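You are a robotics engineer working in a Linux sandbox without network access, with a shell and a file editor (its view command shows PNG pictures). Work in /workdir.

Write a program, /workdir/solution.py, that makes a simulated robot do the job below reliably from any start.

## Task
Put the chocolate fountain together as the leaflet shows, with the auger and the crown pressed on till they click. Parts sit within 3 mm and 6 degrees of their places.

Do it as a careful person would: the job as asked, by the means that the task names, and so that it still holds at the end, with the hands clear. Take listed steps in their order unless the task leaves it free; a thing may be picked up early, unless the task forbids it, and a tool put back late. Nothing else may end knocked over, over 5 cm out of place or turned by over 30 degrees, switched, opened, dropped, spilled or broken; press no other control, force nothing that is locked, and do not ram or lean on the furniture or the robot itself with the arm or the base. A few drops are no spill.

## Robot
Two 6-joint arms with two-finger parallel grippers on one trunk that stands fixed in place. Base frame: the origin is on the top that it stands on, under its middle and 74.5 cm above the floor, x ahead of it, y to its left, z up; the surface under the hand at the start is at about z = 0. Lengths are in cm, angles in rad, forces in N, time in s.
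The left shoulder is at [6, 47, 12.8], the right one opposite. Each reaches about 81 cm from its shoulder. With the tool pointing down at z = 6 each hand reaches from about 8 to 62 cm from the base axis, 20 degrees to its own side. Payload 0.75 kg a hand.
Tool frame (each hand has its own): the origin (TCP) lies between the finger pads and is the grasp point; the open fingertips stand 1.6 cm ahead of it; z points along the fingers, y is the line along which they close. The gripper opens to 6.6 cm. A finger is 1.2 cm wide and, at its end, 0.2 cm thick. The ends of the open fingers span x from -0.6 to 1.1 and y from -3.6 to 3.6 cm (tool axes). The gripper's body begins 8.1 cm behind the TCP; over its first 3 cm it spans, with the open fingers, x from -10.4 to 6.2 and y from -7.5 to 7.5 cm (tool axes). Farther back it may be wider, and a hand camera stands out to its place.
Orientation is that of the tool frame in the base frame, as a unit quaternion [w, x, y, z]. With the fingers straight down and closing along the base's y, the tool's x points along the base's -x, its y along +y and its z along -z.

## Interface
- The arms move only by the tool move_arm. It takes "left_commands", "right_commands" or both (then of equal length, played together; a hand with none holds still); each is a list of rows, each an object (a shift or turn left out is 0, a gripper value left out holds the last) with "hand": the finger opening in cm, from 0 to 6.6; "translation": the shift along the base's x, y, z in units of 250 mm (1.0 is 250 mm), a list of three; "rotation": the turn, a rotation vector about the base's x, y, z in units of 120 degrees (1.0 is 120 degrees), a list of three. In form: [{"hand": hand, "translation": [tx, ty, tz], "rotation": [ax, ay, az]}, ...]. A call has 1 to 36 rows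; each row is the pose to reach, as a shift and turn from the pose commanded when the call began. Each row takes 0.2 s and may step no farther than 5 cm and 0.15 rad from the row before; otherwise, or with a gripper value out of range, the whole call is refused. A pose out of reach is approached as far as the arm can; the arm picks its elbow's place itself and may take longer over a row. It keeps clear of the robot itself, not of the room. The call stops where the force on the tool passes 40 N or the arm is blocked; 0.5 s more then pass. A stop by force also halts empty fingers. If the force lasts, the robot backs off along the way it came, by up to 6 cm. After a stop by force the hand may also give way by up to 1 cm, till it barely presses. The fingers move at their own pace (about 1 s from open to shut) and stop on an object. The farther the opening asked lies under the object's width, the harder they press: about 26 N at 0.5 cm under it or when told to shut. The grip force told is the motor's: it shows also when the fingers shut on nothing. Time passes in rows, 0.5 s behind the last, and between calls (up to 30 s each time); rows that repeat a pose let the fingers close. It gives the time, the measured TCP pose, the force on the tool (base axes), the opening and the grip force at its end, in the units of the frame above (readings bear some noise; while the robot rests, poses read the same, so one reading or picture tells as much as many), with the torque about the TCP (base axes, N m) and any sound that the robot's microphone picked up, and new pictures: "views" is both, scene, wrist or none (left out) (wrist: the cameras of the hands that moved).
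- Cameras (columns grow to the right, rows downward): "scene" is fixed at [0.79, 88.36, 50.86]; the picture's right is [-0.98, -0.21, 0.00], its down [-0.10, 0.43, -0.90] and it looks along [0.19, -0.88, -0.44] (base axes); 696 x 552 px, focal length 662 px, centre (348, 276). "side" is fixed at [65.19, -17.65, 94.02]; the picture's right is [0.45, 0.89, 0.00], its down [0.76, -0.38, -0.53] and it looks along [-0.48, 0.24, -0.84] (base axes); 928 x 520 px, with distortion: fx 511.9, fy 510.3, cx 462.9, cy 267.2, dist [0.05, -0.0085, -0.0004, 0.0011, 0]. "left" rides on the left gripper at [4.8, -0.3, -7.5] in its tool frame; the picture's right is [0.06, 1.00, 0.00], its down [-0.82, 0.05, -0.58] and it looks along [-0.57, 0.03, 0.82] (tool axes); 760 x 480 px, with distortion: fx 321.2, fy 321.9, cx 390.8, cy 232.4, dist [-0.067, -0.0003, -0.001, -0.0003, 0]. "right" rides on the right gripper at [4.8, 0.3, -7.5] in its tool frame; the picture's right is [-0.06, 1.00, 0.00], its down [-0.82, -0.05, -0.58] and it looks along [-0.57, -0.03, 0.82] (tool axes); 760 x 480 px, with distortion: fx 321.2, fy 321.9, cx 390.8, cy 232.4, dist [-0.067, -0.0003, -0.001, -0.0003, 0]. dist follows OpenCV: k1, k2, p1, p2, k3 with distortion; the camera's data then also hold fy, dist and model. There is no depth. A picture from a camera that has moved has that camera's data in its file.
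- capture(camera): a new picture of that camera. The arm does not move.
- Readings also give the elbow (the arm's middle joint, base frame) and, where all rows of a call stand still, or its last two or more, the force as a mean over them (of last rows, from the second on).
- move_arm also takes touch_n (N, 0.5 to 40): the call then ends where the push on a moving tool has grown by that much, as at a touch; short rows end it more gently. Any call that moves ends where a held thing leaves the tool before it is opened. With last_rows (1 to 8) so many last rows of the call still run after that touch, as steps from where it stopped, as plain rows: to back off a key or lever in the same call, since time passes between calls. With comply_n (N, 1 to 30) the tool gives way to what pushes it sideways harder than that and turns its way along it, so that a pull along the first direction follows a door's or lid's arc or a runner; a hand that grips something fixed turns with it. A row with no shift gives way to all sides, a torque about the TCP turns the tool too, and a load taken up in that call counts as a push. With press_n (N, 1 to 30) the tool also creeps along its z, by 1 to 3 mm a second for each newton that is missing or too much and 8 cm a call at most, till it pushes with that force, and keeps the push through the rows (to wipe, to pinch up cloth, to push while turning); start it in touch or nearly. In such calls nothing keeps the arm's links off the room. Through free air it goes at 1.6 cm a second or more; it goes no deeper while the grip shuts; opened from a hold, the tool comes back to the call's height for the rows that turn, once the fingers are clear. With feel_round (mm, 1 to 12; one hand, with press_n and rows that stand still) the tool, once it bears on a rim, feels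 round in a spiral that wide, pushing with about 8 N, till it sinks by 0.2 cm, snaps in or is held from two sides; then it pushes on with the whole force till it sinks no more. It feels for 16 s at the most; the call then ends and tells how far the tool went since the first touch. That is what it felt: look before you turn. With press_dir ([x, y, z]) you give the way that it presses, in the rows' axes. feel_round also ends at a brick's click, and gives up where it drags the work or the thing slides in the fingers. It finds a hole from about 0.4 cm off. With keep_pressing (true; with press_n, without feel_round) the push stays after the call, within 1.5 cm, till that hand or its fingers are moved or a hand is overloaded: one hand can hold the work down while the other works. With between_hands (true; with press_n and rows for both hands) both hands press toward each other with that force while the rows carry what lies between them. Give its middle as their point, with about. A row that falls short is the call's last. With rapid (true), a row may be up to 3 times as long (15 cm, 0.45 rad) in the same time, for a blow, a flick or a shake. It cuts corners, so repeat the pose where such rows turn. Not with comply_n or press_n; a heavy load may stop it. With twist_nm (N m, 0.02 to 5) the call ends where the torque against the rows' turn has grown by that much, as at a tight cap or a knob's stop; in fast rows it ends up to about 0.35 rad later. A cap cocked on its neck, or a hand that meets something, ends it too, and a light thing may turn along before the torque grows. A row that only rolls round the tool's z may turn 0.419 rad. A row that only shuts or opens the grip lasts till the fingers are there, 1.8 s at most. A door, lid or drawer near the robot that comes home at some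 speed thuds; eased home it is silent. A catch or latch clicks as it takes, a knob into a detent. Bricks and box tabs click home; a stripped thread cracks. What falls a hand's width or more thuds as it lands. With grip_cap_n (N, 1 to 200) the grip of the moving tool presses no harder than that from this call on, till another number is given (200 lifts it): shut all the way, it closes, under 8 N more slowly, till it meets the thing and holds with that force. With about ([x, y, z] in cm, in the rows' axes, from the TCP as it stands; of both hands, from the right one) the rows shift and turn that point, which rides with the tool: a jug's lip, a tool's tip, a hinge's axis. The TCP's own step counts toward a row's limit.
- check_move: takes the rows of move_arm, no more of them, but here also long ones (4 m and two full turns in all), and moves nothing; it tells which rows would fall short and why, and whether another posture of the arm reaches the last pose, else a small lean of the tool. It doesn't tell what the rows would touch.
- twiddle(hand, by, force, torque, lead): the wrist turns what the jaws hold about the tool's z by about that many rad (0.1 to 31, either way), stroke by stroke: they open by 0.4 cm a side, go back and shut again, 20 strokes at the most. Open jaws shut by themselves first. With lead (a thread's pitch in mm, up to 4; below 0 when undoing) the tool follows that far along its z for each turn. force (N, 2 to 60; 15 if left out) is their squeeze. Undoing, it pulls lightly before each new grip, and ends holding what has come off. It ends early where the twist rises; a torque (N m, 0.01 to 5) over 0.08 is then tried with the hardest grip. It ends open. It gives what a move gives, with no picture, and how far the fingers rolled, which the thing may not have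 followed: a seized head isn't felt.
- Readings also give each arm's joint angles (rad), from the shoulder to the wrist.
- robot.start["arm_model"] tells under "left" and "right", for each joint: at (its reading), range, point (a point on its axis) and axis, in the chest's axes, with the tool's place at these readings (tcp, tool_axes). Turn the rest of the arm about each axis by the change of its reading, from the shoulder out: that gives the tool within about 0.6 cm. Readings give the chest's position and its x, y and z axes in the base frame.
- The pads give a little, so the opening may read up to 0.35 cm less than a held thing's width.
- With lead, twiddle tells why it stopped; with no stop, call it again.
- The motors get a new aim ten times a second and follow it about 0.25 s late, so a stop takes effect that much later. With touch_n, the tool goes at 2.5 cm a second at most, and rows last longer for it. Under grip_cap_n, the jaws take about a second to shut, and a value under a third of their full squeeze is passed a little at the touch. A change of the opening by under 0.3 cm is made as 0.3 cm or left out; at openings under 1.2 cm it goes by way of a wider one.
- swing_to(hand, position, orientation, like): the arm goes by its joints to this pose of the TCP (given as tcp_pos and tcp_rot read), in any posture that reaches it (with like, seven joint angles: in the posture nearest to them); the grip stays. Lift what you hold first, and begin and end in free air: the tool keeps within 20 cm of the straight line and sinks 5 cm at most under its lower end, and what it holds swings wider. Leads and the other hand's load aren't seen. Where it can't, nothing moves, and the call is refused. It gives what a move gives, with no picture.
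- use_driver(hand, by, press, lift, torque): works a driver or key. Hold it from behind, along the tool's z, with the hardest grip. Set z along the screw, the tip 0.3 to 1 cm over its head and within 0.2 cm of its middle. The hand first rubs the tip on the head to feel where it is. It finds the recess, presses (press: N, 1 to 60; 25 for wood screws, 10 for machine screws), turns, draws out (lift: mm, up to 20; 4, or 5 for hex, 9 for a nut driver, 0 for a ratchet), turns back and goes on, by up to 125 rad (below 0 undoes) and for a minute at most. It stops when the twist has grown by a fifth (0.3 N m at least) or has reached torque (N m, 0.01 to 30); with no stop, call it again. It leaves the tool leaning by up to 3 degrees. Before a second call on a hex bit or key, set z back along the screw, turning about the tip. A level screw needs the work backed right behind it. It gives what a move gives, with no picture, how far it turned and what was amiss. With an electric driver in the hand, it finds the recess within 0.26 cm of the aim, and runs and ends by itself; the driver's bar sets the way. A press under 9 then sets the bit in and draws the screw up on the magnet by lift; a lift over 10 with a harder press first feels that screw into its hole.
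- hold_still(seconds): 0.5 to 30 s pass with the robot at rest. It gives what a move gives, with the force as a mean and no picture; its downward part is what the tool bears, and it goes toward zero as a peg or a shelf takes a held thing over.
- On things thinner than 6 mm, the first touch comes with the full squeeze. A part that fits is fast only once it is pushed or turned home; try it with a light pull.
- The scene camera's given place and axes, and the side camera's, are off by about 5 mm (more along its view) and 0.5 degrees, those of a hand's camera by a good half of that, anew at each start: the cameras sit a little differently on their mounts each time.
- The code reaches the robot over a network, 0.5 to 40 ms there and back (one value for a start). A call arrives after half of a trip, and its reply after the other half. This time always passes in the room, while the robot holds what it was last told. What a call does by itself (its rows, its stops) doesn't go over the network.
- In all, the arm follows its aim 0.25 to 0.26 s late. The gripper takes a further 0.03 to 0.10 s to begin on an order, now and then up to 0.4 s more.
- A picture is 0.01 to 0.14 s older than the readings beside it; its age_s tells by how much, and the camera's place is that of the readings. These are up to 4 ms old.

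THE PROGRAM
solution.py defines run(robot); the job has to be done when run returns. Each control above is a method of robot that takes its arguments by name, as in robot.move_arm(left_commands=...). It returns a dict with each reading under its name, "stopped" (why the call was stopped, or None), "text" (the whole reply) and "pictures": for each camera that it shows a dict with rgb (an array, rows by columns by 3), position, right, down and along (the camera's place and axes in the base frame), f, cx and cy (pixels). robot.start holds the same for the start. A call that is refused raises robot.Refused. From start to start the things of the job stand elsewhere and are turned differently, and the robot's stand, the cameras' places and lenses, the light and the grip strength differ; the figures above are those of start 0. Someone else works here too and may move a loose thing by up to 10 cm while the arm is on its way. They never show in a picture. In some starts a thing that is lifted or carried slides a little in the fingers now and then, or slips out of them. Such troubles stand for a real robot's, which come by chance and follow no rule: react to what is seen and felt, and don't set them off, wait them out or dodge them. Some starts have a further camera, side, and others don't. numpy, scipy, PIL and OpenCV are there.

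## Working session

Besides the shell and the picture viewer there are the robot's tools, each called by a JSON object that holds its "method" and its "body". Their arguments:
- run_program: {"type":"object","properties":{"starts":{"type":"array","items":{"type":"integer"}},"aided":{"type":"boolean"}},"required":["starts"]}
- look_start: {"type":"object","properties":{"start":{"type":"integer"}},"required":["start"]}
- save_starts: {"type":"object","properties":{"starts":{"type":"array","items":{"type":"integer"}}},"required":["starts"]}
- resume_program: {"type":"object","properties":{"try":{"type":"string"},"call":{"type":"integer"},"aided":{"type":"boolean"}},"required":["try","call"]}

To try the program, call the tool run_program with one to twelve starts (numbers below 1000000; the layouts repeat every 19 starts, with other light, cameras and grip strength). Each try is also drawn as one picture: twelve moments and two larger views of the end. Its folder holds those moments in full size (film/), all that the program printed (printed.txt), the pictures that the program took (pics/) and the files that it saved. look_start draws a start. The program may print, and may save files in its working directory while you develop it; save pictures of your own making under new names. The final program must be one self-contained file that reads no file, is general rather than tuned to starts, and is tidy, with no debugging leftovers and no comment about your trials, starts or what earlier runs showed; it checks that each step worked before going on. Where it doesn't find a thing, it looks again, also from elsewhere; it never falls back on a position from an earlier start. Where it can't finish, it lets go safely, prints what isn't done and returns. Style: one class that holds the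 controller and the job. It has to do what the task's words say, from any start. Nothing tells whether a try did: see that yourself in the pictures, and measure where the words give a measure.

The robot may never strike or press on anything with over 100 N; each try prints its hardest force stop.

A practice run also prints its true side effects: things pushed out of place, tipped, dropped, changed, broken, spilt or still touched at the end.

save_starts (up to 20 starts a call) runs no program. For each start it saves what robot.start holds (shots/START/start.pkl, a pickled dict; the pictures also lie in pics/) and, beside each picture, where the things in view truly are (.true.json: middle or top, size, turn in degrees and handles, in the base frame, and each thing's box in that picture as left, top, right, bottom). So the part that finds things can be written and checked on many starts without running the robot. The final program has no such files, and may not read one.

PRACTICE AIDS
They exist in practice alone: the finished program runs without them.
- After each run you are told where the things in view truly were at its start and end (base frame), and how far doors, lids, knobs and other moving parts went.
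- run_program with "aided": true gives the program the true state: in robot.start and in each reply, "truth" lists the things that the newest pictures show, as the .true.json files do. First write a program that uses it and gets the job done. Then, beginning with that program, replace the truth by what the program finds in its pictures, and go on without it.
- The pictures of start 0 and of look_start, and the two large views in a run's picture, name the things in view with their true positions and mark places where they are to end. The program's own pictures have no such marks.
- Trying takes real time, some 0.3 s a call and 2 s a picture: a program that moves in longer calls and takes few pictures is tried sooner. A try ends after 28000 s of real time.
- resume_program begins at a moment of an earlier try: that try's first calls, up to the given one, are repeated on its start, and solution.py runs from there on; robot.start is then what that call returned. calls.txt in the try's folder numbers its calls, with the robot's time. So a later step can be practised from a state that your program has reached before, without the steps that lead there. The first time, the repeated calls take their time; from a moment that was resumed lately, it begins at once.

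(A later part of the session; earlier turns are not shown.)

View /workdir/v/a.png

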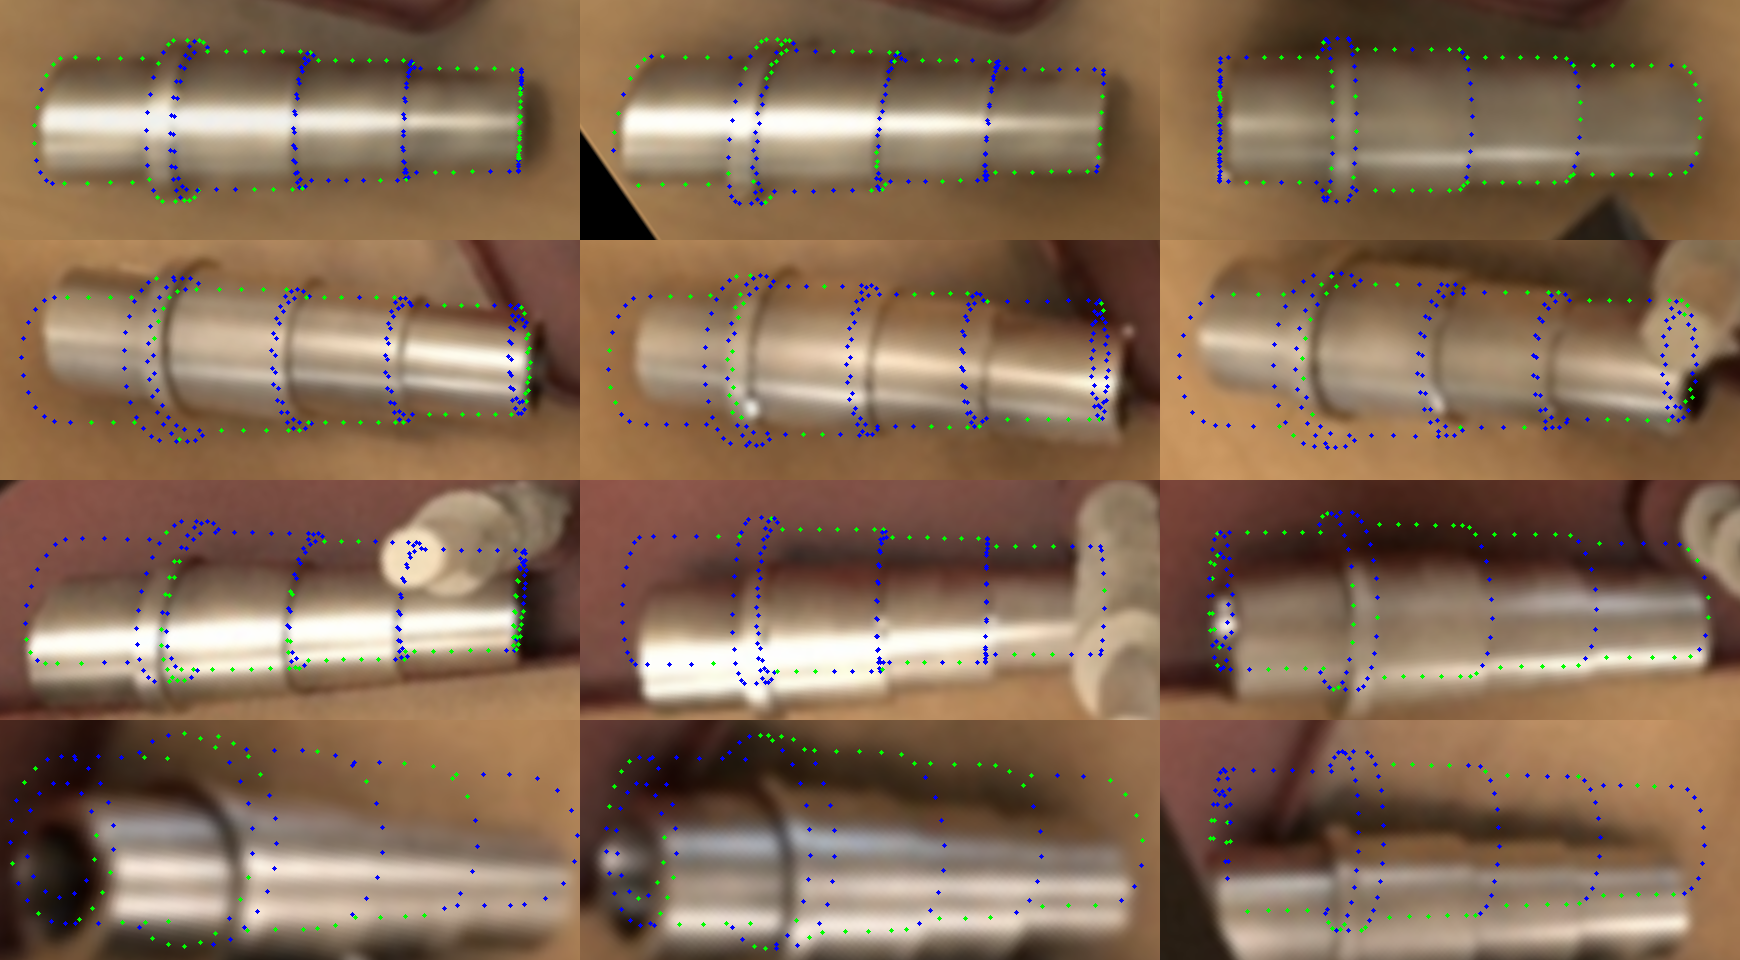

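```bash
cp /workdir/src/final_017.py /workdir/solution.py; cd /workdir/src; ls; wc -l p*.py; cat mk.sh; cat p1_geom.py
```

```text
dbg.py
ed.py
final.py
final_017.py
mk.sh
old
p1_geom.py
p2_vis.py
p3_job.py
v2
v3
x_cfg.py
x_drop.py
x_stop.py
  219 p1_geom.py
  211 p2_vis.py
  704 p3_job.py
 1134 total
cd /workdir/src; cat p1_geom.py p2_vis.py p3_job.py > final.py
if [ "$1" = final ]; then cp final.py ../solution.py; else cat final.py dbg.py $1 > ../solution.py; fi
python3 -c "import ast;ast.parse(open('/workdir/solution.py').read())"; wc -l final.py
"""Puts the chocolate fountain together: bowl, tower, auger, three tiers, crown.

The parts are found by fitting their known outlines to the edges in the hand cameras' pictures.
One Kalman filter takes these fits and tracks the parts, the cameras' mounts and the errors of the
arms' readings, so that every move is planned in true coordinates. Units: cm, rad, N.
Poses are 4 x 4 matrices; a twist is a small shift and turn in a pose's own axes.
"""
import re
from collections import namedtuple
from copy import deepcopy
from functools import lru_cache
from types import SimpleNamespace

import cv2
import numpy as np
from scipy.spatial.transform import Rotation

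# Half sections of the parts as closed outlines: radius, height, 1 where the corner shows as a ring.
SECTIONS = {
    'base': [(0, 0, 0), (6.8, 0, 0), (6.97, .5, 1), (6.5, 5.6, 0), (6.2, 6, 0), (5.79, 6.2, 1),
             (1.14, 6.2, 1), (1.14, 7.3, 1), (.95, 7.6, 0), (.73, 7.6, 0), (.55, 7.4, 1),
             (.55, 6.4, 0), (0, 6.4, 0)],
    'bowl': [(1.2, 0, 0), (5.78, 0, 1), (7.58, 2, 1), (7.75, 3.4, 1), (7.44, 3.4, 1), (7.29, 2, 1),
             (5.69, .3, 1), (2.25, .3, 1), (2.25, 2.2, 1), (2.02, 2.2, 0), (1.91, 2.03, 1),
             (1.91, .3, 1), (1.2, .3, 1)],
    'tower': [(1.24, 0, 1), (1.8, 0, 1), (1.8, 3.06, 0), (2.35, 3.06, 1), (2.35, 3.69, 1),
              (2.03, 3.69, 1), (2.03, 6.88, 1), (1.79, 6.88, 1), (1.79, 9.88, 1), (1.56, 9.88, 1),
              (1.56, 13.2, 1), (1.24, 13.2, 1)],
    'auger': [(0, 0, 0), (.39, 0, 0), (.39, 12.76, 0), (.64, 12.76, 1), (.64, 15.2, 1), (0, 15.2, 0)],
    'crown': [(2.44, 2.7, 1), (2.7, 2.7, 1), (2.7, 1.8, 1), (1.95, 1, 0), (1.95, 0, 1), (1.62, 0, 0),
              (1.62, .8, 0), (1.24, .8, 1), (1.24, 1.1, 1), (1.65, 1.1, 1), (2.44, 1.8, 1)],
    **{name: [(bore, 2.5, 1), (bore + .32, 2.5, 1), (bore + .32, 1.38, 1), (rim - .5, .8, 1),
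              (rim - .16, .5, 0), (rim, 0, 1), (rim - .3, 0, 0), (rim - .6, .55, 0), (bore, 1.12, 1)]
       for name, bore, rim in [('large tier', 2.12, 5.6), ('middle tier', 1.89, 4.6),
                               ('small tier', 1.65, 3.6)]}}
SECTIONS = {name: np.array(corners, float) for name, corners in SECTIONS.items()}
FLIGHT = SimpleNamespace(radius=1.15, pitch=1.85, low=1.55, high=12.65)   # the auger's helix
RADIUS = {name: max(section[:, 0].max(), FLIGHT.radius) for name, section in SECTIONS.items()}
HEIGHT = {name: section[:, 1].max() for name, section in SECTIONS.items()}
LARGEST_FIRST = ('bowl', 'base', 'large tier', 'middle tier', 'tower', 'small tier', 'crown', 'auger')
# How a part may rest after a fall, other than upright: the height of its middle and its tilts (degrees).
TOPPLED = {'auger': [(7.8, [4, 10, 16, 22]), (1.8, [89, 99]), (6.7, [31, 39])],
           'tower': [(2.4, [95])], 'crown': [(2.6, [67])]}

# The steps in the leaflet's order. seat: height of the part's foot in the finished fountain;
# grip, past: where the fingertips take it (height, distance beyond its axis); width: of that place;
# pitches: leans of the tool (degrees), best first; mouths: where it has to be threaded on the way
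# down, as the guiding part, the height on that part and the height on the part itself.
Step = namedtuple('Step', 'seat grip past width pitches mouths')
STEPS = {
    'bowl': Step(6.2, .6, .2, 4.5, (30, 36, 42), [('base', 7.6, 0)]),
    'tower': Step(6.5, 10.3, .6, 3.12, (55, 45, 65, 35, 78), [('bowl', 2.2, 0)]),
    'auger': Step(6.2, 13.3, .5, 1.28, (65, 55, 72, 80), [('tower', 13.2, 0), ('tower', 13.2, 1.5)]),
    'large tier': Step(9.07, 1.4, .05, 4.9, (42, 45), [('tower', 13.2, 1.1), ('tower', 6.88, 1.1)]),
    'middle tier': Step(12.26, 1.4, .05, 4.4, (38, 42, 45), [('tower', 13.2, 1.1), ('tower', 9.88, 1.1)]),
    'small tier': Step(15.26, 1.4, .05, 3.92, (38, 42, 45), [('tower', 13.2, 1.1)]),
    'crown': Step(18.9, 1, .3, 5.3, (38, 42, 45, 60), [('tower', 13.2, 0)])}
PRESS_OPENING = {'auger': 0., 'crown': 4.6}   # the parts that click, and how the fingers stand on them

# The arms: joint axes, the links behind them with their masses (kg), and the joints' ranges.
HANDS = ('left', 'right')
SHOULDER = {'left': np.array([6, 47, 12.8]), 'right': np.array([6, -47, 12.8])}
AXES = np.array([[0, 0, 1], [0, 1, 0], [0, 1, 0], [0, 0, 1], [0, 1, 0], [0, 0, 1.]])
LINKS = np.array([[0, 0, 0], [5.955, 0, 30], [0, 0, 20], [0, 0, 10], [0, 0, 10.47], [0, 0, 9.5]])
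MASSES = np.array([0, .79, .32, .41, .12, .6])
MASS_ALONG = np.array([0, .7, .5, .5, .5, .1])
RANGES = np.array([[-3.05, 3.05], [-1.81, 1.22], [.04, 3.1], [-3.05, 3.05], [-1.83, 2.19], [-3.05, 3.05]])
STIFFNESS = np.array([43, 265, 227, 35, 37, 10.])   # N m per rad
MOUNT = {'left': np.array([4.77, -.28, -7.46, -.4902, -.4614, 1.4592]),
         'right': np.array([4.76, .31, -7.46, -.4686, -.4978, 1.5745])}
# Spheres (x, y, z, radius in tool axes) that cover the gripper's body, its cameras and the wrist.
HAND_SPHERES = np.array([[0, y, -10.6, 2.8] for y in (-5, 0, 5)] + [[0, y, -5, 2.6] for y in (-3.6, 3.6)]
                        + [[-9.2, y, -11.6, 2.4] for y in (-1.2, 1.2)]
                        + [[-5, 0, -12, 3], [5, 0, -9.3, 1.6], [0, 0, -15, 4]])
# Places from which a hand looks over its half of the table: x, |y|, turn off the arm's line, pitch.
SURVEY = [(35, 41, 15, 25), (34, 24, 25, 20), (30, 17, 80, 20), (20, 24, 35, 20), (23, 17, 45, 25), (23, 9, 25, 40)]
# Spread of the errors in an arm's readings: a wandering rest, tool, joints, stand, sag, link lengths.
ARM_ERRORS = np.r_[[.07] * 3, [.003] * 3, [.15] * 3, [.01] * 3, .012, .012, .015, .025, .035, .05,
                   [.3] * 3, .003, .003, .015, .015, .15, .15]

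# A finger in tool axes, y counted from its pad: its two long edges, and its blade and root as hulls.
FINGER_EDGES = np.array([[[.795, .24, 1.6], [1.686, 2.083, -2.755]], [[-.22, .008, 1.512], [-2.22, .565, -4.011]]])
FINGER_HULLS = [np.array([[.8, 0, 1.6], [-.2, 0, 1.6], [.8, .24, 1.6], [-2.7, .7, -5.3], [-2.7, 2.5, -5.3],
                          [1.9, .54, -3.9], [1.9, 2.55, -3.9]]),
                np.array([[1.9, .54, -3.9], [1.9, 2.55, -3.9], [2.25, .72, -4.5], [2.35, 3, -4.8],
                          [2.4, 3.1, -5.8], [2.1, 3.1, -8], [2.1, .8, -8], [-2.7, .7, -5.3], [-2.7, .9, -8]])]
TIP = FINGER_HULLS[0][1]   # the corner that is lowest when the tool leans forward
OPEN = 6.6


def turn(vector):
    return cv2.Rodrigues(np.asarray(vector, float))[0]


def pose_of(position=(0, 0, 0), rotation=np.eye(3)):
    pose = np.eye(4)
    pose[:3, :3], pose[:3, 3] = rotation, position
    return pose


def from_twist(twist):
    return pose_of(twist[:3], turn(twist[3:]))


def to_twist(pose):
    return np.r_[pose[:3, 3], Rotation.from_matrix(pose[:3, :3]).as_rotvec()]


def inverse(pose):
    return pose_of(-pose[:3, 3] @ pose[:3, :3], pose[:3, :3].T)


def apply(pose, points):
    return points @ pose[:3, :3].T + pose[:3, 3]


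def adjoint(pose):
    """Carries a twist from the pose's own axes into those that the pose is given in."""
    matrix = np.kron(np.eye(2), pose[:3, :3])
    matrix[:3, 3:] = np.cross(pose[:3, 3], pose[:3, :3].T).T
    return matrix


def tool_axes(heading, pitch):
    """Fingers leaning forward from straight down by pitch, with the camera on the upper side."""
    return turn([0, 0, heading]) @ turn([0, -pitch, 0]) @ np.diag([1., -1, -1])


def chain(hand, joints):
    """The tool's pose, its Jacobian in base axes and the gravity torques (N m) at these angles."""
    rotation, points, axes = np.eye(3), [SHOULDER[hand]], []
    for axis, link, angle in zip(AXES, LINKS, joints):
        axes.append(rotation @ axis)
        rotation = rotation @ turn(axis * angle)
        points.append(points[-1] + rotation @ link)
    points, axes = np.array(points), np.array(axes)
    centres = points[:-1] + MASS_ALONG[:, None] * np.diff(points, axis=0)
    levers = np.array([MASSES[j:] @ (centres[j:] - points[j]) for j in range(6)])
    return SimpleNamespace(pose=pose_of(points[-1], rotation), points=points,
                           jacobian=np.c_[np.cross(axes, points[-1] - points[:-1]), axes].T,
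                           gravity=(np.cross(levers, [0, 0, -.0981]) * axes).sum(1))


def solve_arm(hand, pose, margin=.02):
    """The elbow-up joint angles for a tool pose, or None where it is out of reach."""
    wrist = pose[:3, 3] - LINKS[4:, 2].sum() * pose[:3, 2] - SHOULDER[hand]
    upper, fore, crook = np.linalg.norm(LINKS[1]), LINKS[2:4, 2].sum(), np.arctan2(*LINKS[1, ::2])
    cosine = (wrist @ wrist - upper ** 2 - fore ** 2) / (2 * upper * fore)
    if abs(cosine) > np.cos(.15 + 2 * margin):
        return None
    bend, waist = np.arccos(cosine), np.arctan2(wrist[1], wrist[0])
    lift = np.arctan2(np.hypot(*wrist[:2]), wrist[2]) - np.arctan2(fore * np.sin(bend), upper + fore * cosine)
    rest = (turn([0, 0, waist]) @ turn([0, lift + bend, 0])).T @ pose[:3, :3]
    joints = np.array([waist, lift - crook, bend + crook, np.arctan2(rest[1, 2], rest[0, 2]),
                       np.arccos(np.clip(rest[2, 2], -1, 1)), np.arctan2(rest[2, 1], -rest[2, 0])])
    return joints if ((joints > RANGES[:, 0] + margin) & (joints < RANGES[:, 1] - margin)).all() else None


def error_basis(arm):
    """The twist of the tool for one unit of each of the errors in ARM_ERRORS."""
    to_tool = np.kron(np.eye(2), arm.pose[:3, :3].T)
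    links = np.c_[(arm.points[[2, 4]] - arm.points[[1, 2]]) / 30, np.zeros((2, 3))].T
    return to_tool @ np.c_[np.eye(6), to_tool.T, arm.jacobian, np.eye(6, 3), (arm.jacobian * arm.gravity)[:, 1:5], links]


def friction_lead(arm, sense):
    """How far the command must lie ahead of joints that last moved in this sense (+1 or -1)."""
    load = arm.gravity[1]
    return (np.array([0, -4.75 - 1.95 * load, -9, 0, 0, 0])
            + sense * [2.5, 5.25 + 1.45 * abs(load), 9, 3.5, 4.5, 3]) / 1000


def clearances(arm, obstacles):
    """The arm's least gap to each obstacle: a pose with the radii and heights of cylinders that stand on it."""
    centres = np.vstack([apply(arm.pose, HAND_SPHERES[:, :3]), np.linspace(arm.points[2], arm.points[4], 6),
                         np.linspace(arm.points[1], arm.points[2], 6)[3:]])
    sizes, gaps = np.r_[HAND_SPHERES[:, 3], [4] * 9], []
    for pose, radii, heights in obstacles:
        x, y, z = apply(inverse(pose), centres).T[..., None]
        gaps.append(min(np.hypot(np.maximum(np.hypot(x, y) - radii, 0), z - np.clip(z, 0, heights)).min(1) - sizes))
    return np.array(gaps)


def raised(pose, height):
    return pose_of([0, 0, height]) @ pose


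def along(pose, height):
    return pose @ pose_of([0, 0, height])


def tilt(pose):
    return np.arccos(np.clip(pose[2, 2], -1, 1))


def spread_of(*deviations):
    return np.diag(np.square(deviations))


def spread_about(pose, height, *deviations):
    """The covariance of a part's twist, from deviations in its parent's axes at a height on the part."""
    carry = adjoint(pose_of([0, 0, height], pose[:3, :3].T))
    return carry @ spread_of(*deviations) @ carry.T


def middle(name, pose):
    return along(pose, HEIGHT[name] / 2)[:3, 3]


def other(hand):
    return HANDS[hand == 'left']


def facing(hand, point, offset, pitch):
    """Tool axes that point from the shoulder to the point, turned forward by offset (degrees)."""
    line = np.arctan2(point[1] - SHOULDER[hand][1], point[0] - SHOULDER[hand][0])
    return tool_axes(line + np.sign(SHOULDER[hand][1]) * np.radians(offset), np.radians(pitch))
```

```bash
cd /workdir/src; cat p2_vis.py
```

```text
def both_fingers(points, opening):
    shifted = points + [0, opening / 2, 0]
    return [shifted, shifted * [1, -1, 1]]


def project(view, points):
    """Pixels of points in camera axes."""
    return points[..., :2] / np.maximum(points[..., 2:], .3) * view.focal + view.centre


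def make_view(picture, hulls=()):
    """An undistorted picture with its field of edge directions; hulls (camera axes) are blanked."""
    focal = np.array([picture['f'], picture.get('fy', picture['f'])])
    centre = np.array([picture['cx'], picture['cy']]) - .5
    lens = np.array([[focal[0], 0, centre[0]], [0, focal[1], centre[1]], [0, 0, 1]])
    size = picture['rgb'].shape[1::-1]
    maps = cv2.initUndistortRectifyMap(lens, np.array(picture.get('dist', [0.] * 5)), None, lens, size, cv2.CV_32FC1)
    image = cv2.GaussianBlur(cv2.remap(picture['rgb'], *maps, cv2.INTER_CUBIC).astype(np.float32) + 25, (0, 0), .8)
    view = SimpleNamespace(focal=focal, centre=centre, image=image, free=np.zeros(size[::-1], np.uint8))
    view.free[3:-3, 3:-3] = 1
    for hull in hulls:
        corners = cv2.convexHull(project(view, hull).round().astype(np.int32))
        cv2.fillPoly(view.free, [corners], 0)
        cv2.polylines(view.free, [corners], True, 0, 9)
    across, down = cv2.Sobel(image, -1, 1, 0) / image / 8, cv2.Sobel(image, -1, 0, 1) / image / 8
    weight = view.free / (cv2.dilate((across ** 2 + down ** 2).sum(2), np.ones((5, 5))) + .03 ** 2)
    field = np.dstack([(across ** 2 - down ** 2).sum(2) * weight, 2 * (across * down).sum(2) * weight])
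    view.field = cv2.GaussianBlur(field, (0, 0), 1.1)
    return view


def read(image, pixels, mode=cv2.INTER_LINEAR):
    return cv2.remap(image, pixels.astype(np.float32), None, mode, borderMode=cv2.BORDER_REPLICATE)


def hidden(name, points, eye):
    """Which points the part hides from the eye, all in the part's axes."""
    rays = eye - points
    length = np.linalg.norm(rays, axis=1)
    rays = rays / length[:, None]
    square = (rays[:, :2] ** 2).sum(1)
    mixed, rest = (rays[:, :2] * points[:, :2]).sum(1), (points[:, :2] ** 2).sum(1)
    (r0, z0, _), (r1, z1, _) = SECTIONS[name].T[..., None], np.roll(SECTIONS[name], -1, 0).T[..., None]
    with np.errstate(all='ignore'):
        along = (z0 - points[:, 2]) / rays[:, 2]
        radius = np.sqrt(rest + 2 * along * mixed + along ** 2 * square)
        hits = (z0 == z1) & (along > .06) & (along < length) & ((radius - r0) * (radius - r1) < 0)
        slope = (r1 - r0) / (z1 - z0)
        level = r0 + slope * (points[:, 2] - z0)
        a, b = square - (slope * rays[:, 2]) ** 2, mixed - level * slope * rays[:, 2]
        for sign in (-1, 1):
            along = (sign * np.sqrt(b * b - a * (rest - level ** 2)) - b) / a
            height = points[:, 2] + along * rays[:, 2]
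            hits |= (along > .06) & (along < length) & ((height - z0) * (height - z1) < 0)
        hits = hits.any(0)
        if name == 'auger':
            half = np.sqrt(mixed ** 2 - square * (rest - FLIGHT.radius ** 2))
            along = np.linspace(np.maximum((-mixed - half) / square, .15), (half - mixed) / square, 6)
            path = points + along[..., None] * rays
            angle = np.unwrap(np.arctan2(path[..., 1], path[..., 0]), axis=0)
            sheet = np.floor((path[..., 2] - FLIGHT.low) / FLIGHT.pitch - angle / (2 * np.pi))
            within = (path[1:, :, 2] > FLIGHT.low) & (path[:-1, :, 2] < FLIGHT.high)
            hits |= (along[-1] > along[0]) & ((np.diff(sheet, axis=0) != 0) & within).any(0)
    return hits


def outline(name, eye, spacing):
    """Points and tangents on the part's edges that the eye sees, about spacing (rad) apart."""
    section, pieces = SECTIONS[name], []
    reach = np.hypot(*eye[:2])

    def circle(radius, angle, height, rise=0.):
        cos, sin, one = np.cos(angle), np.sin(angle), np.ones(len(angle))
        pieces.append(np.c_[radius * cos, radius * sin, height * one, -sin, cos, rise * one])

    for (radius, height, ring), (next_radius, next_height, _) in zip(section, np.roll(section, -1, 0)):
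        distance = max(np.linalg.norm(eye - [0, 0, height]), 5)
        if ring:
            count = int(np.clip(2 * np.pi * radius / distance / spacing, 8, 160))
            circle(radius, (np.arange(count) + radius + height) * 2 * np.pi / count, height)
        if radius == next_radius and 0 < radius < reach / 1.2:
            count = int(abs(next_height - height) * reach / distance ** 2 / spacing)
            heights = np.linspace(height, next_height, 2 * count + 1)[1::2]
            for sign in (-1, 1):
                angle = np.arctan2(eye[1], eye[0]) + sign * np.arccos(radius / reach)
                circle(radius + .003, np.full(count, angle), heights, 1e3)
    if name == 'auger':
        rise = FLIGHT.pitch / (2 * np.pi * FLIGHT.radius)
        heights = np.arange(FLIGHT.low, FLIGHT.high, rise * spacing * np.linalg.norm(eye - [0, 0, 7]))
        circle(FLIGHT.radius, (heights - FLIGHT.low) / FLIGHT.pitch * 2 * np.pi, heights, rise)
    rows = np.vstack(pieces)
    rows = rows[~hidden(name, rows[:, :3], eye)]
    return rows[:, :3], rows[:, 3:] / np.linalg.norm(rows[:, 3:], axis=1)[:, None]


def finger_outline(opening):
    edges = np.vstack(both_fingers(FINGER_EDGES, opening))
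    points = np.vstack([np.linspace(*edge, 42)[1:-1] for edge in edges])
    return points, np.repeat(edges[:, 1] - edges[:, 0], 40, 0)


def trace(view, pose, points, tangents):
    """The unblanked edge points in the picture: pixels, normals, and shifts along these per twist."""
    seen = apply(pose, points)
    pixels = project(view, seen)
    column, row = np.clip(pixels.round().astype(int), 0, np.array(view.free.shape[::-1]) - 1).T
    keep = (seen[:, 2] > 1.5) & (view.free[row, column] > 0)
    points, seen, pixels = points[keep], seen[keep], pixels[keep]
    normals = (project(view, apply(pose, points + .01 * tangents[keep])) - pixels)[:, ::-1] * [1, -1]
    normals /= np.linalg.norm(normals, axis=1)[:, None] + 1e-12
    slopes = np.c_[normals * view.focal, -(normals * (pixels - view.centre)).sum(1)] / seen[:, 2:] @ pose[:3, :3]
    return SimpleNamespace(points=points, pixels=pixels, normals=normals, count=len(points),
                           share=keep.sum() / max(len(keep), 1), slopes=np.c_[slopes, np.cross(points, slopes)])


def match(view, pose, edges, twists):
    """For each twist of the pose, how well the edge points agree with the picture's edge directions."""
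    every = edges.count // 150 + 1
    points, (across, down) = edges.points[::every], edges.normals[::every].T
    basis = np.array([np.broadcast_to(axis, points.shape) for axis in np.eye(3)]
                     + [np.cross(axis, points) for axis in np.eye(3)]) @ pose[:3, :3].T
    moved = apply(pose, points) + np.tensordot(twists, basis, 1)
    wanted = np.c_[across ** 2 - down ** 2, 2 * across * down]
    return np.tensordot(read(view.field, project(view, moved)), wanted, 2) / len(points)


def nearest_edges(view, edges, reach):
    """Distance (pixels) along each normal to the likeliest edge within reach, and its weight."""
    steps = np.arange(-reach - 1.5, reach + 1.51, .5)
    lines = edges.pixels[:, None] + steps[:, None] * edges.normals[:, None]
    side = 1.2 * edges.normals[:, None, ::-1] * [1, -1]
    colours = sum(read(view.image, lines + k * side, cv2.INTER_CUBIC) for k in (-1, 0, 1))
    contrast = np.linalg.norm(colours[:, 2:] - colours[:, :-2], axis=2) / colours.mean((1, 2))[:, None]
    before, at, after, steps = contrast[:, :-2], contrast[:, 1:-1], contrast[:, 2:], steps[2:-2]
    merit = ((at >= before) & (at > after) & (at > .02)) * at / (at + .08) * np.exp(-(steps / reach) ** 2)
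    best = np.arange(edges.count), merit.argmax(1)
    before, at, after = before[best], at[best], after[best]
    offsets = steps[best[1]] + .25 * np.clip((before - after) / np.minimum(before - 2 * at + after, -1e-6), -1, 1)
    return offsets, (merit[best] > 0) * at ** 2 / (at ** 2 + .07 ** 2)


def search(view, pose, edges, spread):
    """The twist within the covariance spread at which the edge points agree best with the picture."""
    root = np.linalg.cholesky(spread + 1e-10 * np.eye(6))
    _, pixels, directions = np.linalg.svd(edges.slopes @ root / edges.count ** .5, full_matrices=False)
    pixels = np.maximum(pixels, 1e-3)
    grid = np.meshgrid(*[np.linspace(-3, 3, 2 * int(min(3 * p + 1, 60)) + 1) for p in pixels[:2]])
    tries = np.c_[grid[0].ravel(), grid[1].ravel(), np.zeros((grid[0].size, 4))]
    random = np.random.default_rng(0)
    for step in (3, 2, 1.5, 1, .5):
        merit = match(view, pose, edges, tries @ directions @ root.T) - .004 * (tries ** 2).sum(1)
        best = tries[np.argsort(-merit)[:int(12 * step)]]
        noise = random.normal(size=(24 * len(best), 6)) * np.minimum(step / pixels, 1)
        tries = np.vstack([best, np.repeat(best, 24, 0) + noise])
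    return best[0] @ directions @ root.T


def fit(view, pose, spread, shape):
    """Fits a thing expected at pose (camera axes) to the picture; shape(eye) gives its outline."""
    twist = np.zeros(6)
    prior = np.linalg.inv(spread + 1e-10 * np.eye(6))
    for reach in (None, 4, 3, 2, 2):
        moved = pose @ from_twist(twist)
        edges = trace(view, moved, *shape(inverse(moved)[:3, 3]))
        if edges.count < 25:
            return SimpleNamespace(quality=0., share=0., count=0)
        if reach is None:
            twist = search(view, pose, edges, spread)
            continue
        offsets, strength = nearest_edges(view, edges, reach)
        step = np.zeros(6)
        for _ in range(5):
            weights = min(1, 150 / edges.count) * strength / (1 + (4 * (offsets - edges.slopes @ step) / reach) ** 2)
            information = edges.slopes.T * weights @ edges.slopes
            step = np.linalg.solve(information + prior, edges.slopes.T @ (weights * offsets) - prior @ twist)
        twist = to_twist(from_twist(twist) @ from_twist(step))
    on_edges = (strength * (abs(offsets - edges.slopes @ step) < .8)).mean()
    return SimpleNamespace(twist=twist, prior=prior, information=information, share=edges.share, count=edges.count,
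                           quality=min(match(view, moved, edges, step[None])[0], .6 * on_edges))


@lru_cache(None)
def rough_outline(name, *eye):
    return outline(name, np.array(eye), .02)


def scan(sights, name, rests, size):
    """Merits and poses of a part in each square of the table, best first, and the sight that shows it best.

    A sight is a view with the table's pose in its camera's axes; a rest is the part's pose over the origin.
    """
    square = size * np.mgrid[-.5:.5:.05, -.5:.5:.05].reshape(2, -1).T
    found = []
    for place in np.mgrid[-4:58:size, -56:58:size, 0:1].reshape(3, -1).T:
        showing = [(index, view, table) for index, (view, table) in enumerate(sights)
                   if (abs(project(view, apply(table, place)) - view.centre) < view.centre).all()]
        for guess in (pose_of(place) @ rest for rest in rests if showing):
            twists = np.c_[square @ guess[:2, :3], np.zeros((len(square), 3))]
            merits, shares = np.zeros((len(sights), len(square))), 0
            for index, view, table in showing:
                pose = table @ guess
                edges = trace(view, pose, *rough_outline(name, *np.round(inverse(pose)[:3, 3] * 2 / size) * size / 2))
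                if edges.share > .3 and edges.count > 15:
                    merits[index] = match(view, pose, edges, twists) * edges.share
                    shares += edges.share
            if shares:
                best = merits.sum(0).argmax()
                found.append((merits[:, best].sum() / shares ** .5, guess @ from_twist(twists[best]), merits[:, best].argmax()))
    return sorted(found, key=lambda entry: -entry[0])
```

```bash
cd /workdir/src; sed -n 1,330p p3_job.py
```

```text
class FountainJob:
    """The estimator, the arm controller and the job. A step that goes wrong raises RuntimeError."""

    def __init__(self, robot):
        self.robot, self.reply = robot, robot.start
        self.command = {hand: self.reading(hand) for hand in HANDS}
        self.aim = self.joints()
        self.sense = {hand: np.ones(6, int) for hand in HANDS}
        self.trim = {hand: np.zeros((3, 6)) for hand in HANDS}
        self.random = np.random.default_rng(1)
        self.todo, self.clicked, self.taken_from = list(STEPS), set(), {}
        cameras = {hand + ' camera': hand for hand in HANDS}
        deviations = {**dict.fromkeys(HANDS, ARM_ERRORS), **dict.fromkeys(cameras, [.25, .25, .4, .006, .006, .006]),
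                      **dict.fromkeys(SECTIONS, [0] * 6)}
        ends = np.cumsum([len(values) for values in deviations.values()])
        self.slot = {name: slice(end - len(deviations[name]), end) for name, end in zip(deviations, ends)}
        self.belief = SimpleNamespace(
            parent=dict(cameras), local={name: from_twist(MOUNT[hand]) for name, hand in cameras.items()},
            errors={hand: 0 * ARM_ERRORS for hand in HANDS},
            spread=spread_of(*np.concatenate(list(deviations.values()))))

    # ---- Readings and the filter ----

    def reading(self, hand):
        rotation = Rotation.from_quat(np.roll(self.reply[hand + '_tcp_rot'], -1)).as_matrix()
        return pose_of(self.reply[hand + '_tcp_pos'], rotation)

    def joints(self):
        angles = {hand: solve_arm(hand, self.reading(hand), -.05) for hand in HANDS}
        for hand, signs in zip(HANDS, ([-1, 1, 1, -1, 1, -1], 1)):
            if angles[hand] is None:
                angles[hand] = np.delete(self.reply[hand + '_joint angles'], 2) * signs
        return angles

    def opening(self, hand):
        return self.reply[hand + '_gripper_width']

    def parts(self, *parents):
        """The known parts that rest on the table (None), on the base or in a hand; all if none is named."""
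        known = self.belief.parent
        return [name for name in LARGEST_FIRST if name in known and (not parents or known[name] in parents)]

    def locate(self, frame, joints):
        """A frame's true pose, and its twist in base axes per unit of each error in the filter."""
        if frame is None:
            return np.eye(4), np.zeros((6, len(self.belief.spread)))
        pose, effect = self.locate(self.belief.parent.get(frame), joints)
        if frame in HANDS:
            arm = chain(frame, joints[frame])
            basis = error_basis(arm)
            pose = arm.pose @ from_twist(basis @ self.belief.errors[frame])
        else:
            pose, basis = pose @ self.belief.local[frame], np.eye(6)
        effect[:, self.slot[frame]] = adjoint(pose) @ basis
        return pose, effect

    def relative(self, frame, origin, joints=None):
        """A frame's pose in the axes of origin, and its own twist per unit of each error."""
        (pose, effect), (zero, zero_effect) = (self.locate(f, joints or self.joints()) for f in (frame, origin))
        return inverse(zero) @ pose, adjoint(inverse(pose)) @ (effect - zero_effect)

    def pose(self, frame, origin=None):
        return self.relative(frame, origin)[0]

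    def attach(self, name, parent, spread, pose=None):
        """Lets a part ride on parent from now on; with a pose, all that was known of it is dropped."""
        belief, slot = self.belief, self.slot[name]
        carry = np.eye(len(belief.spread))
        belief.local[name], carry[slot] = self.relative(name, parent) if pose is None else (pose, 0)
        belief.parent[name] = parent
        belief.spread = carry @ belief.spread @ carry.T
        belief.spread[slot, slot] += spread

    def slack(self, name):
        """The covariance of what may have happened to a part unseen: a nudge, or a slide in the grip."""
        slack, slot, parent = np.zeros_like(self.belief.spread), self.slot[name], self.belief.parent[name]
        pose, spin = self.belief.local[name], .15 * (name == 'auger')
        if parent in HANDS:
            slide = spread_about(pose, STEPS[name].grip + .3, .25, .06, .25, .02, .07, .02)
            slack[slot, slot] = slide + spread_of(0, 0, .4, 0, 0, spin)
        elif parent is None:
            nudge = spread_about(pose, 0, .4, .4, .03, .008, .008, .03 * tilt(pose))
            slack[slot, slot] = nudge + spread_of(0, 0, 0, 0, 0, spin)
        elif name in self.todo:
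            slack[slot, slot] = spread_of(.08, .08, .15, .02, .02, spin)
        elif name == self.marker('base'):
            return self.slack('base')
        return slack

    def measure(self, shot, name, shape, slack=0, least=.2):
        """Fits an outline to a picture and, if it agrees well enough, corrects the filter by it."""
        belief, at_work = self.belief, name in self.todo[:1]
        pose, effect = self.relative(name, shot.camera, shot.joints)
        found = fit(shot.view, pose, effect @ belief.spread @ effect.T, shape)
        if found.count and found.quality < .35 and np.any(slack):
            moved = fit(shot.view, pose, effect @ (belief.spread + slack) @ effect.T, shape)
            if moved.quality > found.quality + (.04 if at_work else .09):
                found = moved
        found.good = found.quality > least
        if not found.good:
            return found
        noise = np.linalg.inv(found.information + 1e-3 * np.eye(6))
        surprise = found.twist + noise @ found.prior @ found.twist
        sight = .003 * np.r_[inverse(pose)[:3, 3], 0, 0, 0]
        noise += spread_of(.02, .02, .02, .004, .004, .004) + np.outer(sight, sight)
        if surprise @ np.linalg.solve(effect @ belief.spread @ effect.T + noise, surprise) > 18:
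            found.good = found.count >= 50 and found.quality > (.2 if at_work or found.count >= 100 else .3)
            if not found.good:
                return found
            belief.spread = belief.spread + slack
        shared = effect @ belief.spread
        gain = np.linalg.solve(shared @ effect.T + noise, shared).T
        spread, change = belief.spread - gain @ shared, gain @ surprise
        belief.spread = (spread + spread.T) / 2
        for hand in HANDS:
            belief.errors[hand] += change[self.slot[hand]]
        for frame, local in belief.local.items():
            belief.local[frame] = local @ from_twist(change[self.slot[frame]])
        return found

    # ---- Looking ----

    def shoot(self, hand, calibrate=False):
        """Takes a picture with a hand's camera; the fingers in it tell how the camera is mounted."""
        picture = self.robot.capture(camera=hand)['pictures'][hand]
        shot = SimpleNamespace(camera=hand + ' camera', joints=self.joints())
        if calibrate:
            shot.view = make_view(picture)
            self.measure(shot, hand, lambda eye: finger_outline(self.opening(hand)), least=.3)
        hulls = [apply(self.pose(each, shot.camera), points) for each in HANDS for hull in FINGER_HULLS
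                 for points in both_fingers(hull, self.opening(each))]
        shot.view = make_view(picture, [hull for hull in hulls if hull[:, 2].min() > 0])
        return shot

    def see(self, shot, name, doubt=1):
        """Measures one part in a picture, leaving out the edges that other parts hide."""
        others = {each: self.relative(name, each, shot.joints)[0] for each in self.parts() if each != name}
        eyes = {each: self.relative(shot.camera, each, shot.joints)[0][:3, 3] for each in others}

        def shape(eye, spacing=.0125):
            points, tangents = outline(name, eye, spacing)
            for each, pose in others.items():
                if np.linalg.norm(pose[:2, 3]) < 25:
                    keep = ~hidden(each, apply(pose, points), eyes[each])
                    points, tangents = points[keep], tangents[keep]
            scant = len(points) < 45 and spacing > .01 and name in self.todo[:1]
            return shape(eye, .006) if scant else (points, tangents)

        return self.measure(shot, name, shape, doubt * self.slack(name), .17)

    def look(self, *hands):
        """Measures all parts in new pictures of these hands, and returns the names of those seen."""
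        for name in self.parts(*HANDS):
            self.belief.spread += .06 * self.slack(name)
        seen = set()
        for hand in hands:
            shot = self.shoot(hand)
            near = [name for name in self.parts() if np.linalg.norm(self.pose(name, shot.camera)[:3, 3]) < 45]
            seen |= {name for name in near if self.see(shot, name).good}
        return seen | {self.belief.parent[name] for name in seen if name not in self.todo}

    def expect(self, names, *hands):
        """Makes sure of these parts. One that a wider search doesn't show either counts as lost."""
        for name in set(names) - self.look(*hands):
            if not any(self.see(self.shoot(hand), self.marker(name), 6).good for hand in hands[::-1]):
                if name not in self.parts(*HANDS):
                    del self.belief.parent[name]
                raise RuntimeError(f'the {name} is not seen where it should be')

    def marker(self, name):
        """The part by which this one is recognised: the bowl stands in for the base that it covers."""
        return 'bowl' if name == 'base' and 'bowl' not in self.todo else name

    def overlaps(self, name, pose):
        spot = middle(name, pose)
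        return any(np.hypot(*(middle(each, self.pose(each)) - spot)[:2]) < .75 * (RADIUS[each] + RADIUS[name])
                   for each in self.parts(None) if each != name)

    def sights(self, *shots):
        return [(shot.view, self.relative(None, shot.camera, shot.joints)[0]) for shot in shots]

    def standing(self, name, shots):
        """Guesses at an upright part on the table: what it rests on, pose, spread, a picture to try first."""
        marker, found = self.marker(name), []
        lift = STEPS[marker].seat if marker != name else 0
        rest = pose_of([0, 0, lift if name == 'base' else .3])
        for shot in shots:
            found += [(merit, raised(pose, -lift), shot) for merit, pose, _ in scan(self.sights(shot), marker, [rest], 4)[:12]
                      if not self.overlaps(name, pose)][:2]
        for _, pose, shot in sorted(found, key=lambda guess: -guess[0])[:8]:
            yield None, pose, spread_of(1, 1, .03 if name == 'base' else .2, .004, .004, 0), shot

    def toppled(self, name, shots, height, tilts):
        """Guesses at a part that leans or lies on the table."""
        rests = [along(pose_of([0, 0, height], turn([0, 0, heading]) @ turn([0, lean, 0])), -HEIGHT[name] / 2)
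                 for lean in np.radians(tilts) for heading in np.arange(0, 2 * np.pi, .1 / np.sin(lean))]
        found = scan(self.sights(*shots), name, rests, 8)[:300]
        for _, pose, index in [guess for guess in found if not self.overlaps(name, guess[1])][:10]:
            yield None, pose, spread_about(pose, HEIGHT[name] / 2, .7, .7, .35, .05, .05, .05), shots[index]

    def caught(self, name, shots):
        """Guesses at a part that has left the hand on the fountain."""
        if name == self.todo[0] and name in self.taken_from and 'base' in self.parts():
            nearest = sorted(shots, key=lambda shot: np.hypot(*self.relative(shot.camera, 'base', shot.joints)[0][:2, 3]))
            for height in np.arange(STEPS[name].seat, self.headroom(), 1.2):
                for shot in nearest[:2]:
                    yield 'base', pose_of([0, 0, height]), spread_of(.1, .1, .35, *[.2 / HEIGHT[name]] * 2, 0), shot

    def identify(self, name, shots, guesses, least):
        """Keeps the guess at a part that the pictures bear out best beyond chance, and tells whether any held."""
        before, best, marker = self.belief, (least, None), self.marker(name)
        for parent, pose, spread, first in list(guesses):
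            for spin in np.arange(6 if name == 'auger' else 1) * np.pi / 3:
                self.belief = deepcopy(before)
                self.attach(name, parent, spread + spread_of(0, 0, 0, 0, 0, .3 * (name == 'auger')),
                            pose @ from_twist([0, 0, 0, 0, 0, spin]))
                fits = [self.see(first, marker, 0)]
                if fits[0].good:
                    fits += [self.see(shot, marker, 0) for shot in shots if shot is not first]
                qualities, shares, counts = np.array([(found.quality, found.share, found.count) for found in fits]).T
                merit = np.average(qualities, weights=shares ** 2 + 1e-6) - 1.5 / np.sqrt(counts.sum() + 1)
                self.tried(name, parent, merit, fits)
                if merit > best[0] and (parent or not self.overlaps(name, self.pose(name))):
                    best = merit, self.belief
        self.belief = best[1] or before
        return name in self.parts()

    def tried(self, *a): pass

    def survey(self, hand, scatter):
        """Takes pictures over a hand's half of the table, from places up to scatter off the usual ones."""
        self.park(other(hand))
        side, places = np.sign(SHOULDER[hand][1]), list(SURVEY)
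        if 'base' in self.parts():
            x, y = self.pose('base')[:2, 3]
            places.append((x - 6, y * side + 8, 20, 45))
        for x, y, offset, pitch in places:
            point = np.array([x, y * side, 30]) + scatter * self.random.uniform([-.5, -1, 0], 1)
            pose = pose_of(point, facing(hand, point, offset, pitch))
            if self.joints_for(hand, pose) is not None:
                self.travel(hand, pose)
                yield self.shoot(hand, calibrate=True)

    def find(self):
        """Finds all parts whose place isn't known, looking again from elsewhere while one is missing."""
        for scatter, least in (0, .125), (4, .1), (6, .075), (None, None):
            missing = [name for name in LARGEST_FIRST if name not in self.parts()]
            if not missing:
                return
            if scatter is None:
                raise RuntimeError('not found: ' + ', '.join(missing))
            shots = []
            for shot in (shot for hand in HANDS for shot in self.survey(hand, scatter)):
                shots.append(shot)
                for name in self.parts():
                    self.see(shot, name)
            for name in missing:
                for guesses in (self.standing(name, shots), self.caught(name, shots),
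                                *(self.toppled(name, shots, *rest) for rest in TOPPLED.get(name, []))):
                    if self.identify(name, shots, guesses, least):
                        break

    # ---- Moving ----

    def joints_for(self, hand, pose, margin=.02):
        """The joint readings at which the tool truly has this pose, or None."""
        joints = solve_arm(hand, pose, -.05)
        for _ in range(2):
            if joints is not None:
                error = from_twist(error_basis(chain(hand, joints)) @ self.belief.errors[hand])
                joints = solve_arm(hand, pose @ inverse(error), margin)
        return joints

    def note(self, reply):
        """Takes in a reply; the farther an arm has moved, the less is known of its wandering error."""
        before, self.reply = self.joints(), reply
        if re.search('heard:.*(snap|click)', reply['text']):
            self.clicked.update(self.todo[:1])
        for hand, joints in self.joints().items():
            kept = np.exp(-np.linalg.norm(joints - before[hand]) - .01)
            rest = slice(self.slot[hand].start, self.slot[hand].start + 6)
            self.belief.errors[hand][:6] *= kept
            self.belief.spread[rest] *= kept
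            self.belief.spread[:, rest] *= kept
            self.belief.spread[rest, rest] += (1 - kept ** 2) * spread_of(*ARM_ERRORS[:6])

    def send(self, hand, commands):
        """Plays commanded joint angles as rows of move_arm, splitting steps that are too long."""
        poses = [self.command[hand]]
        for joints in commands:
            start = poses[-1]
            step = to_twist(inverse(start) @ chain(hand, joints).pose)
            count = int(max(np.linalg.norm(step[:3]) / 4.8, np.linalg.norm(step[3:]) / .145)) + 1
            poses += [start @ from_twist(step * (i + 1) / count) for i in range(count)]
        while len(poses) > 1:
            rows = []
            for pose in poses[1:37]:
                rotation = to_twist(pose @ inverse(poses[0]))[3:]
                if np.linalg.norm(rotation) > 2.8:
                    break
                rows.append({'translation': ((pose - poses[0])[:3, 3] / 25).tolist(),
                             'rotation': (rotation / np.radians(120)).tolist()})
            self.note(self.robot.move_arm(**{hand + '_commands': rows}))
            poses = poses[len(rows):]
            self.command[hand] = poses[0]
            if self.reply['stopped']:
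                self.command[hand], self.aim[hand] = self.reading(hand), self.joints()[hand]
                raise RuntimeError(f'the {hand} arm was stopped: {self.reply["stopped"]}')

    def drive(self, hand, path, pushes=None):
        """Runs through joint angles, leading the joints by their friction and by a downward push."""
        commands = []
        for joints, push in zip(path, np.zeros(len(path)) if pushes is None else pushes):
            change, arm = joints - self.aim[hand], chain(hand, joints)
            sense = np.where(abs(change) > 3e-4, np.sign(change), self.sense[hand]).astype(int)
            self.aim[hand], self.sense[hand] = joints, sense
            commands.append(joints + friction_lead(arm, sense) + self.trim[hand][sense, range(6)]
                            - push * arm.jacobian[2] / 100 / STIFFNESS)
        self.send(hand, commands + commands[-1:])

    def settle(self, hand, tolerance=.12):
        """Corrects joints that have come to rest off their aim, unless the tool bears on something."""
        for enough in tolerance + .03 * np.arange(6):
            aim, error = self.aim[hand], self.aim[hand] - self.joints()[hand]
            miss = chain(hand, aim).jacobian @ error
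            if np.linalg.norm(miss * [1, 1, .65, 6, 6, 1]) < enough or self.reply[hand + '_wrist_force'][2] > 9:
                return
            off = abs(error) > [.0006, .001, .001, .002, .002, .003]
            short = off & (error * self.sense[hand] > 0)
            self.trim[hand][self.sense[hand], range(6)] += error * np.where(short, .8, .5 * off)
```

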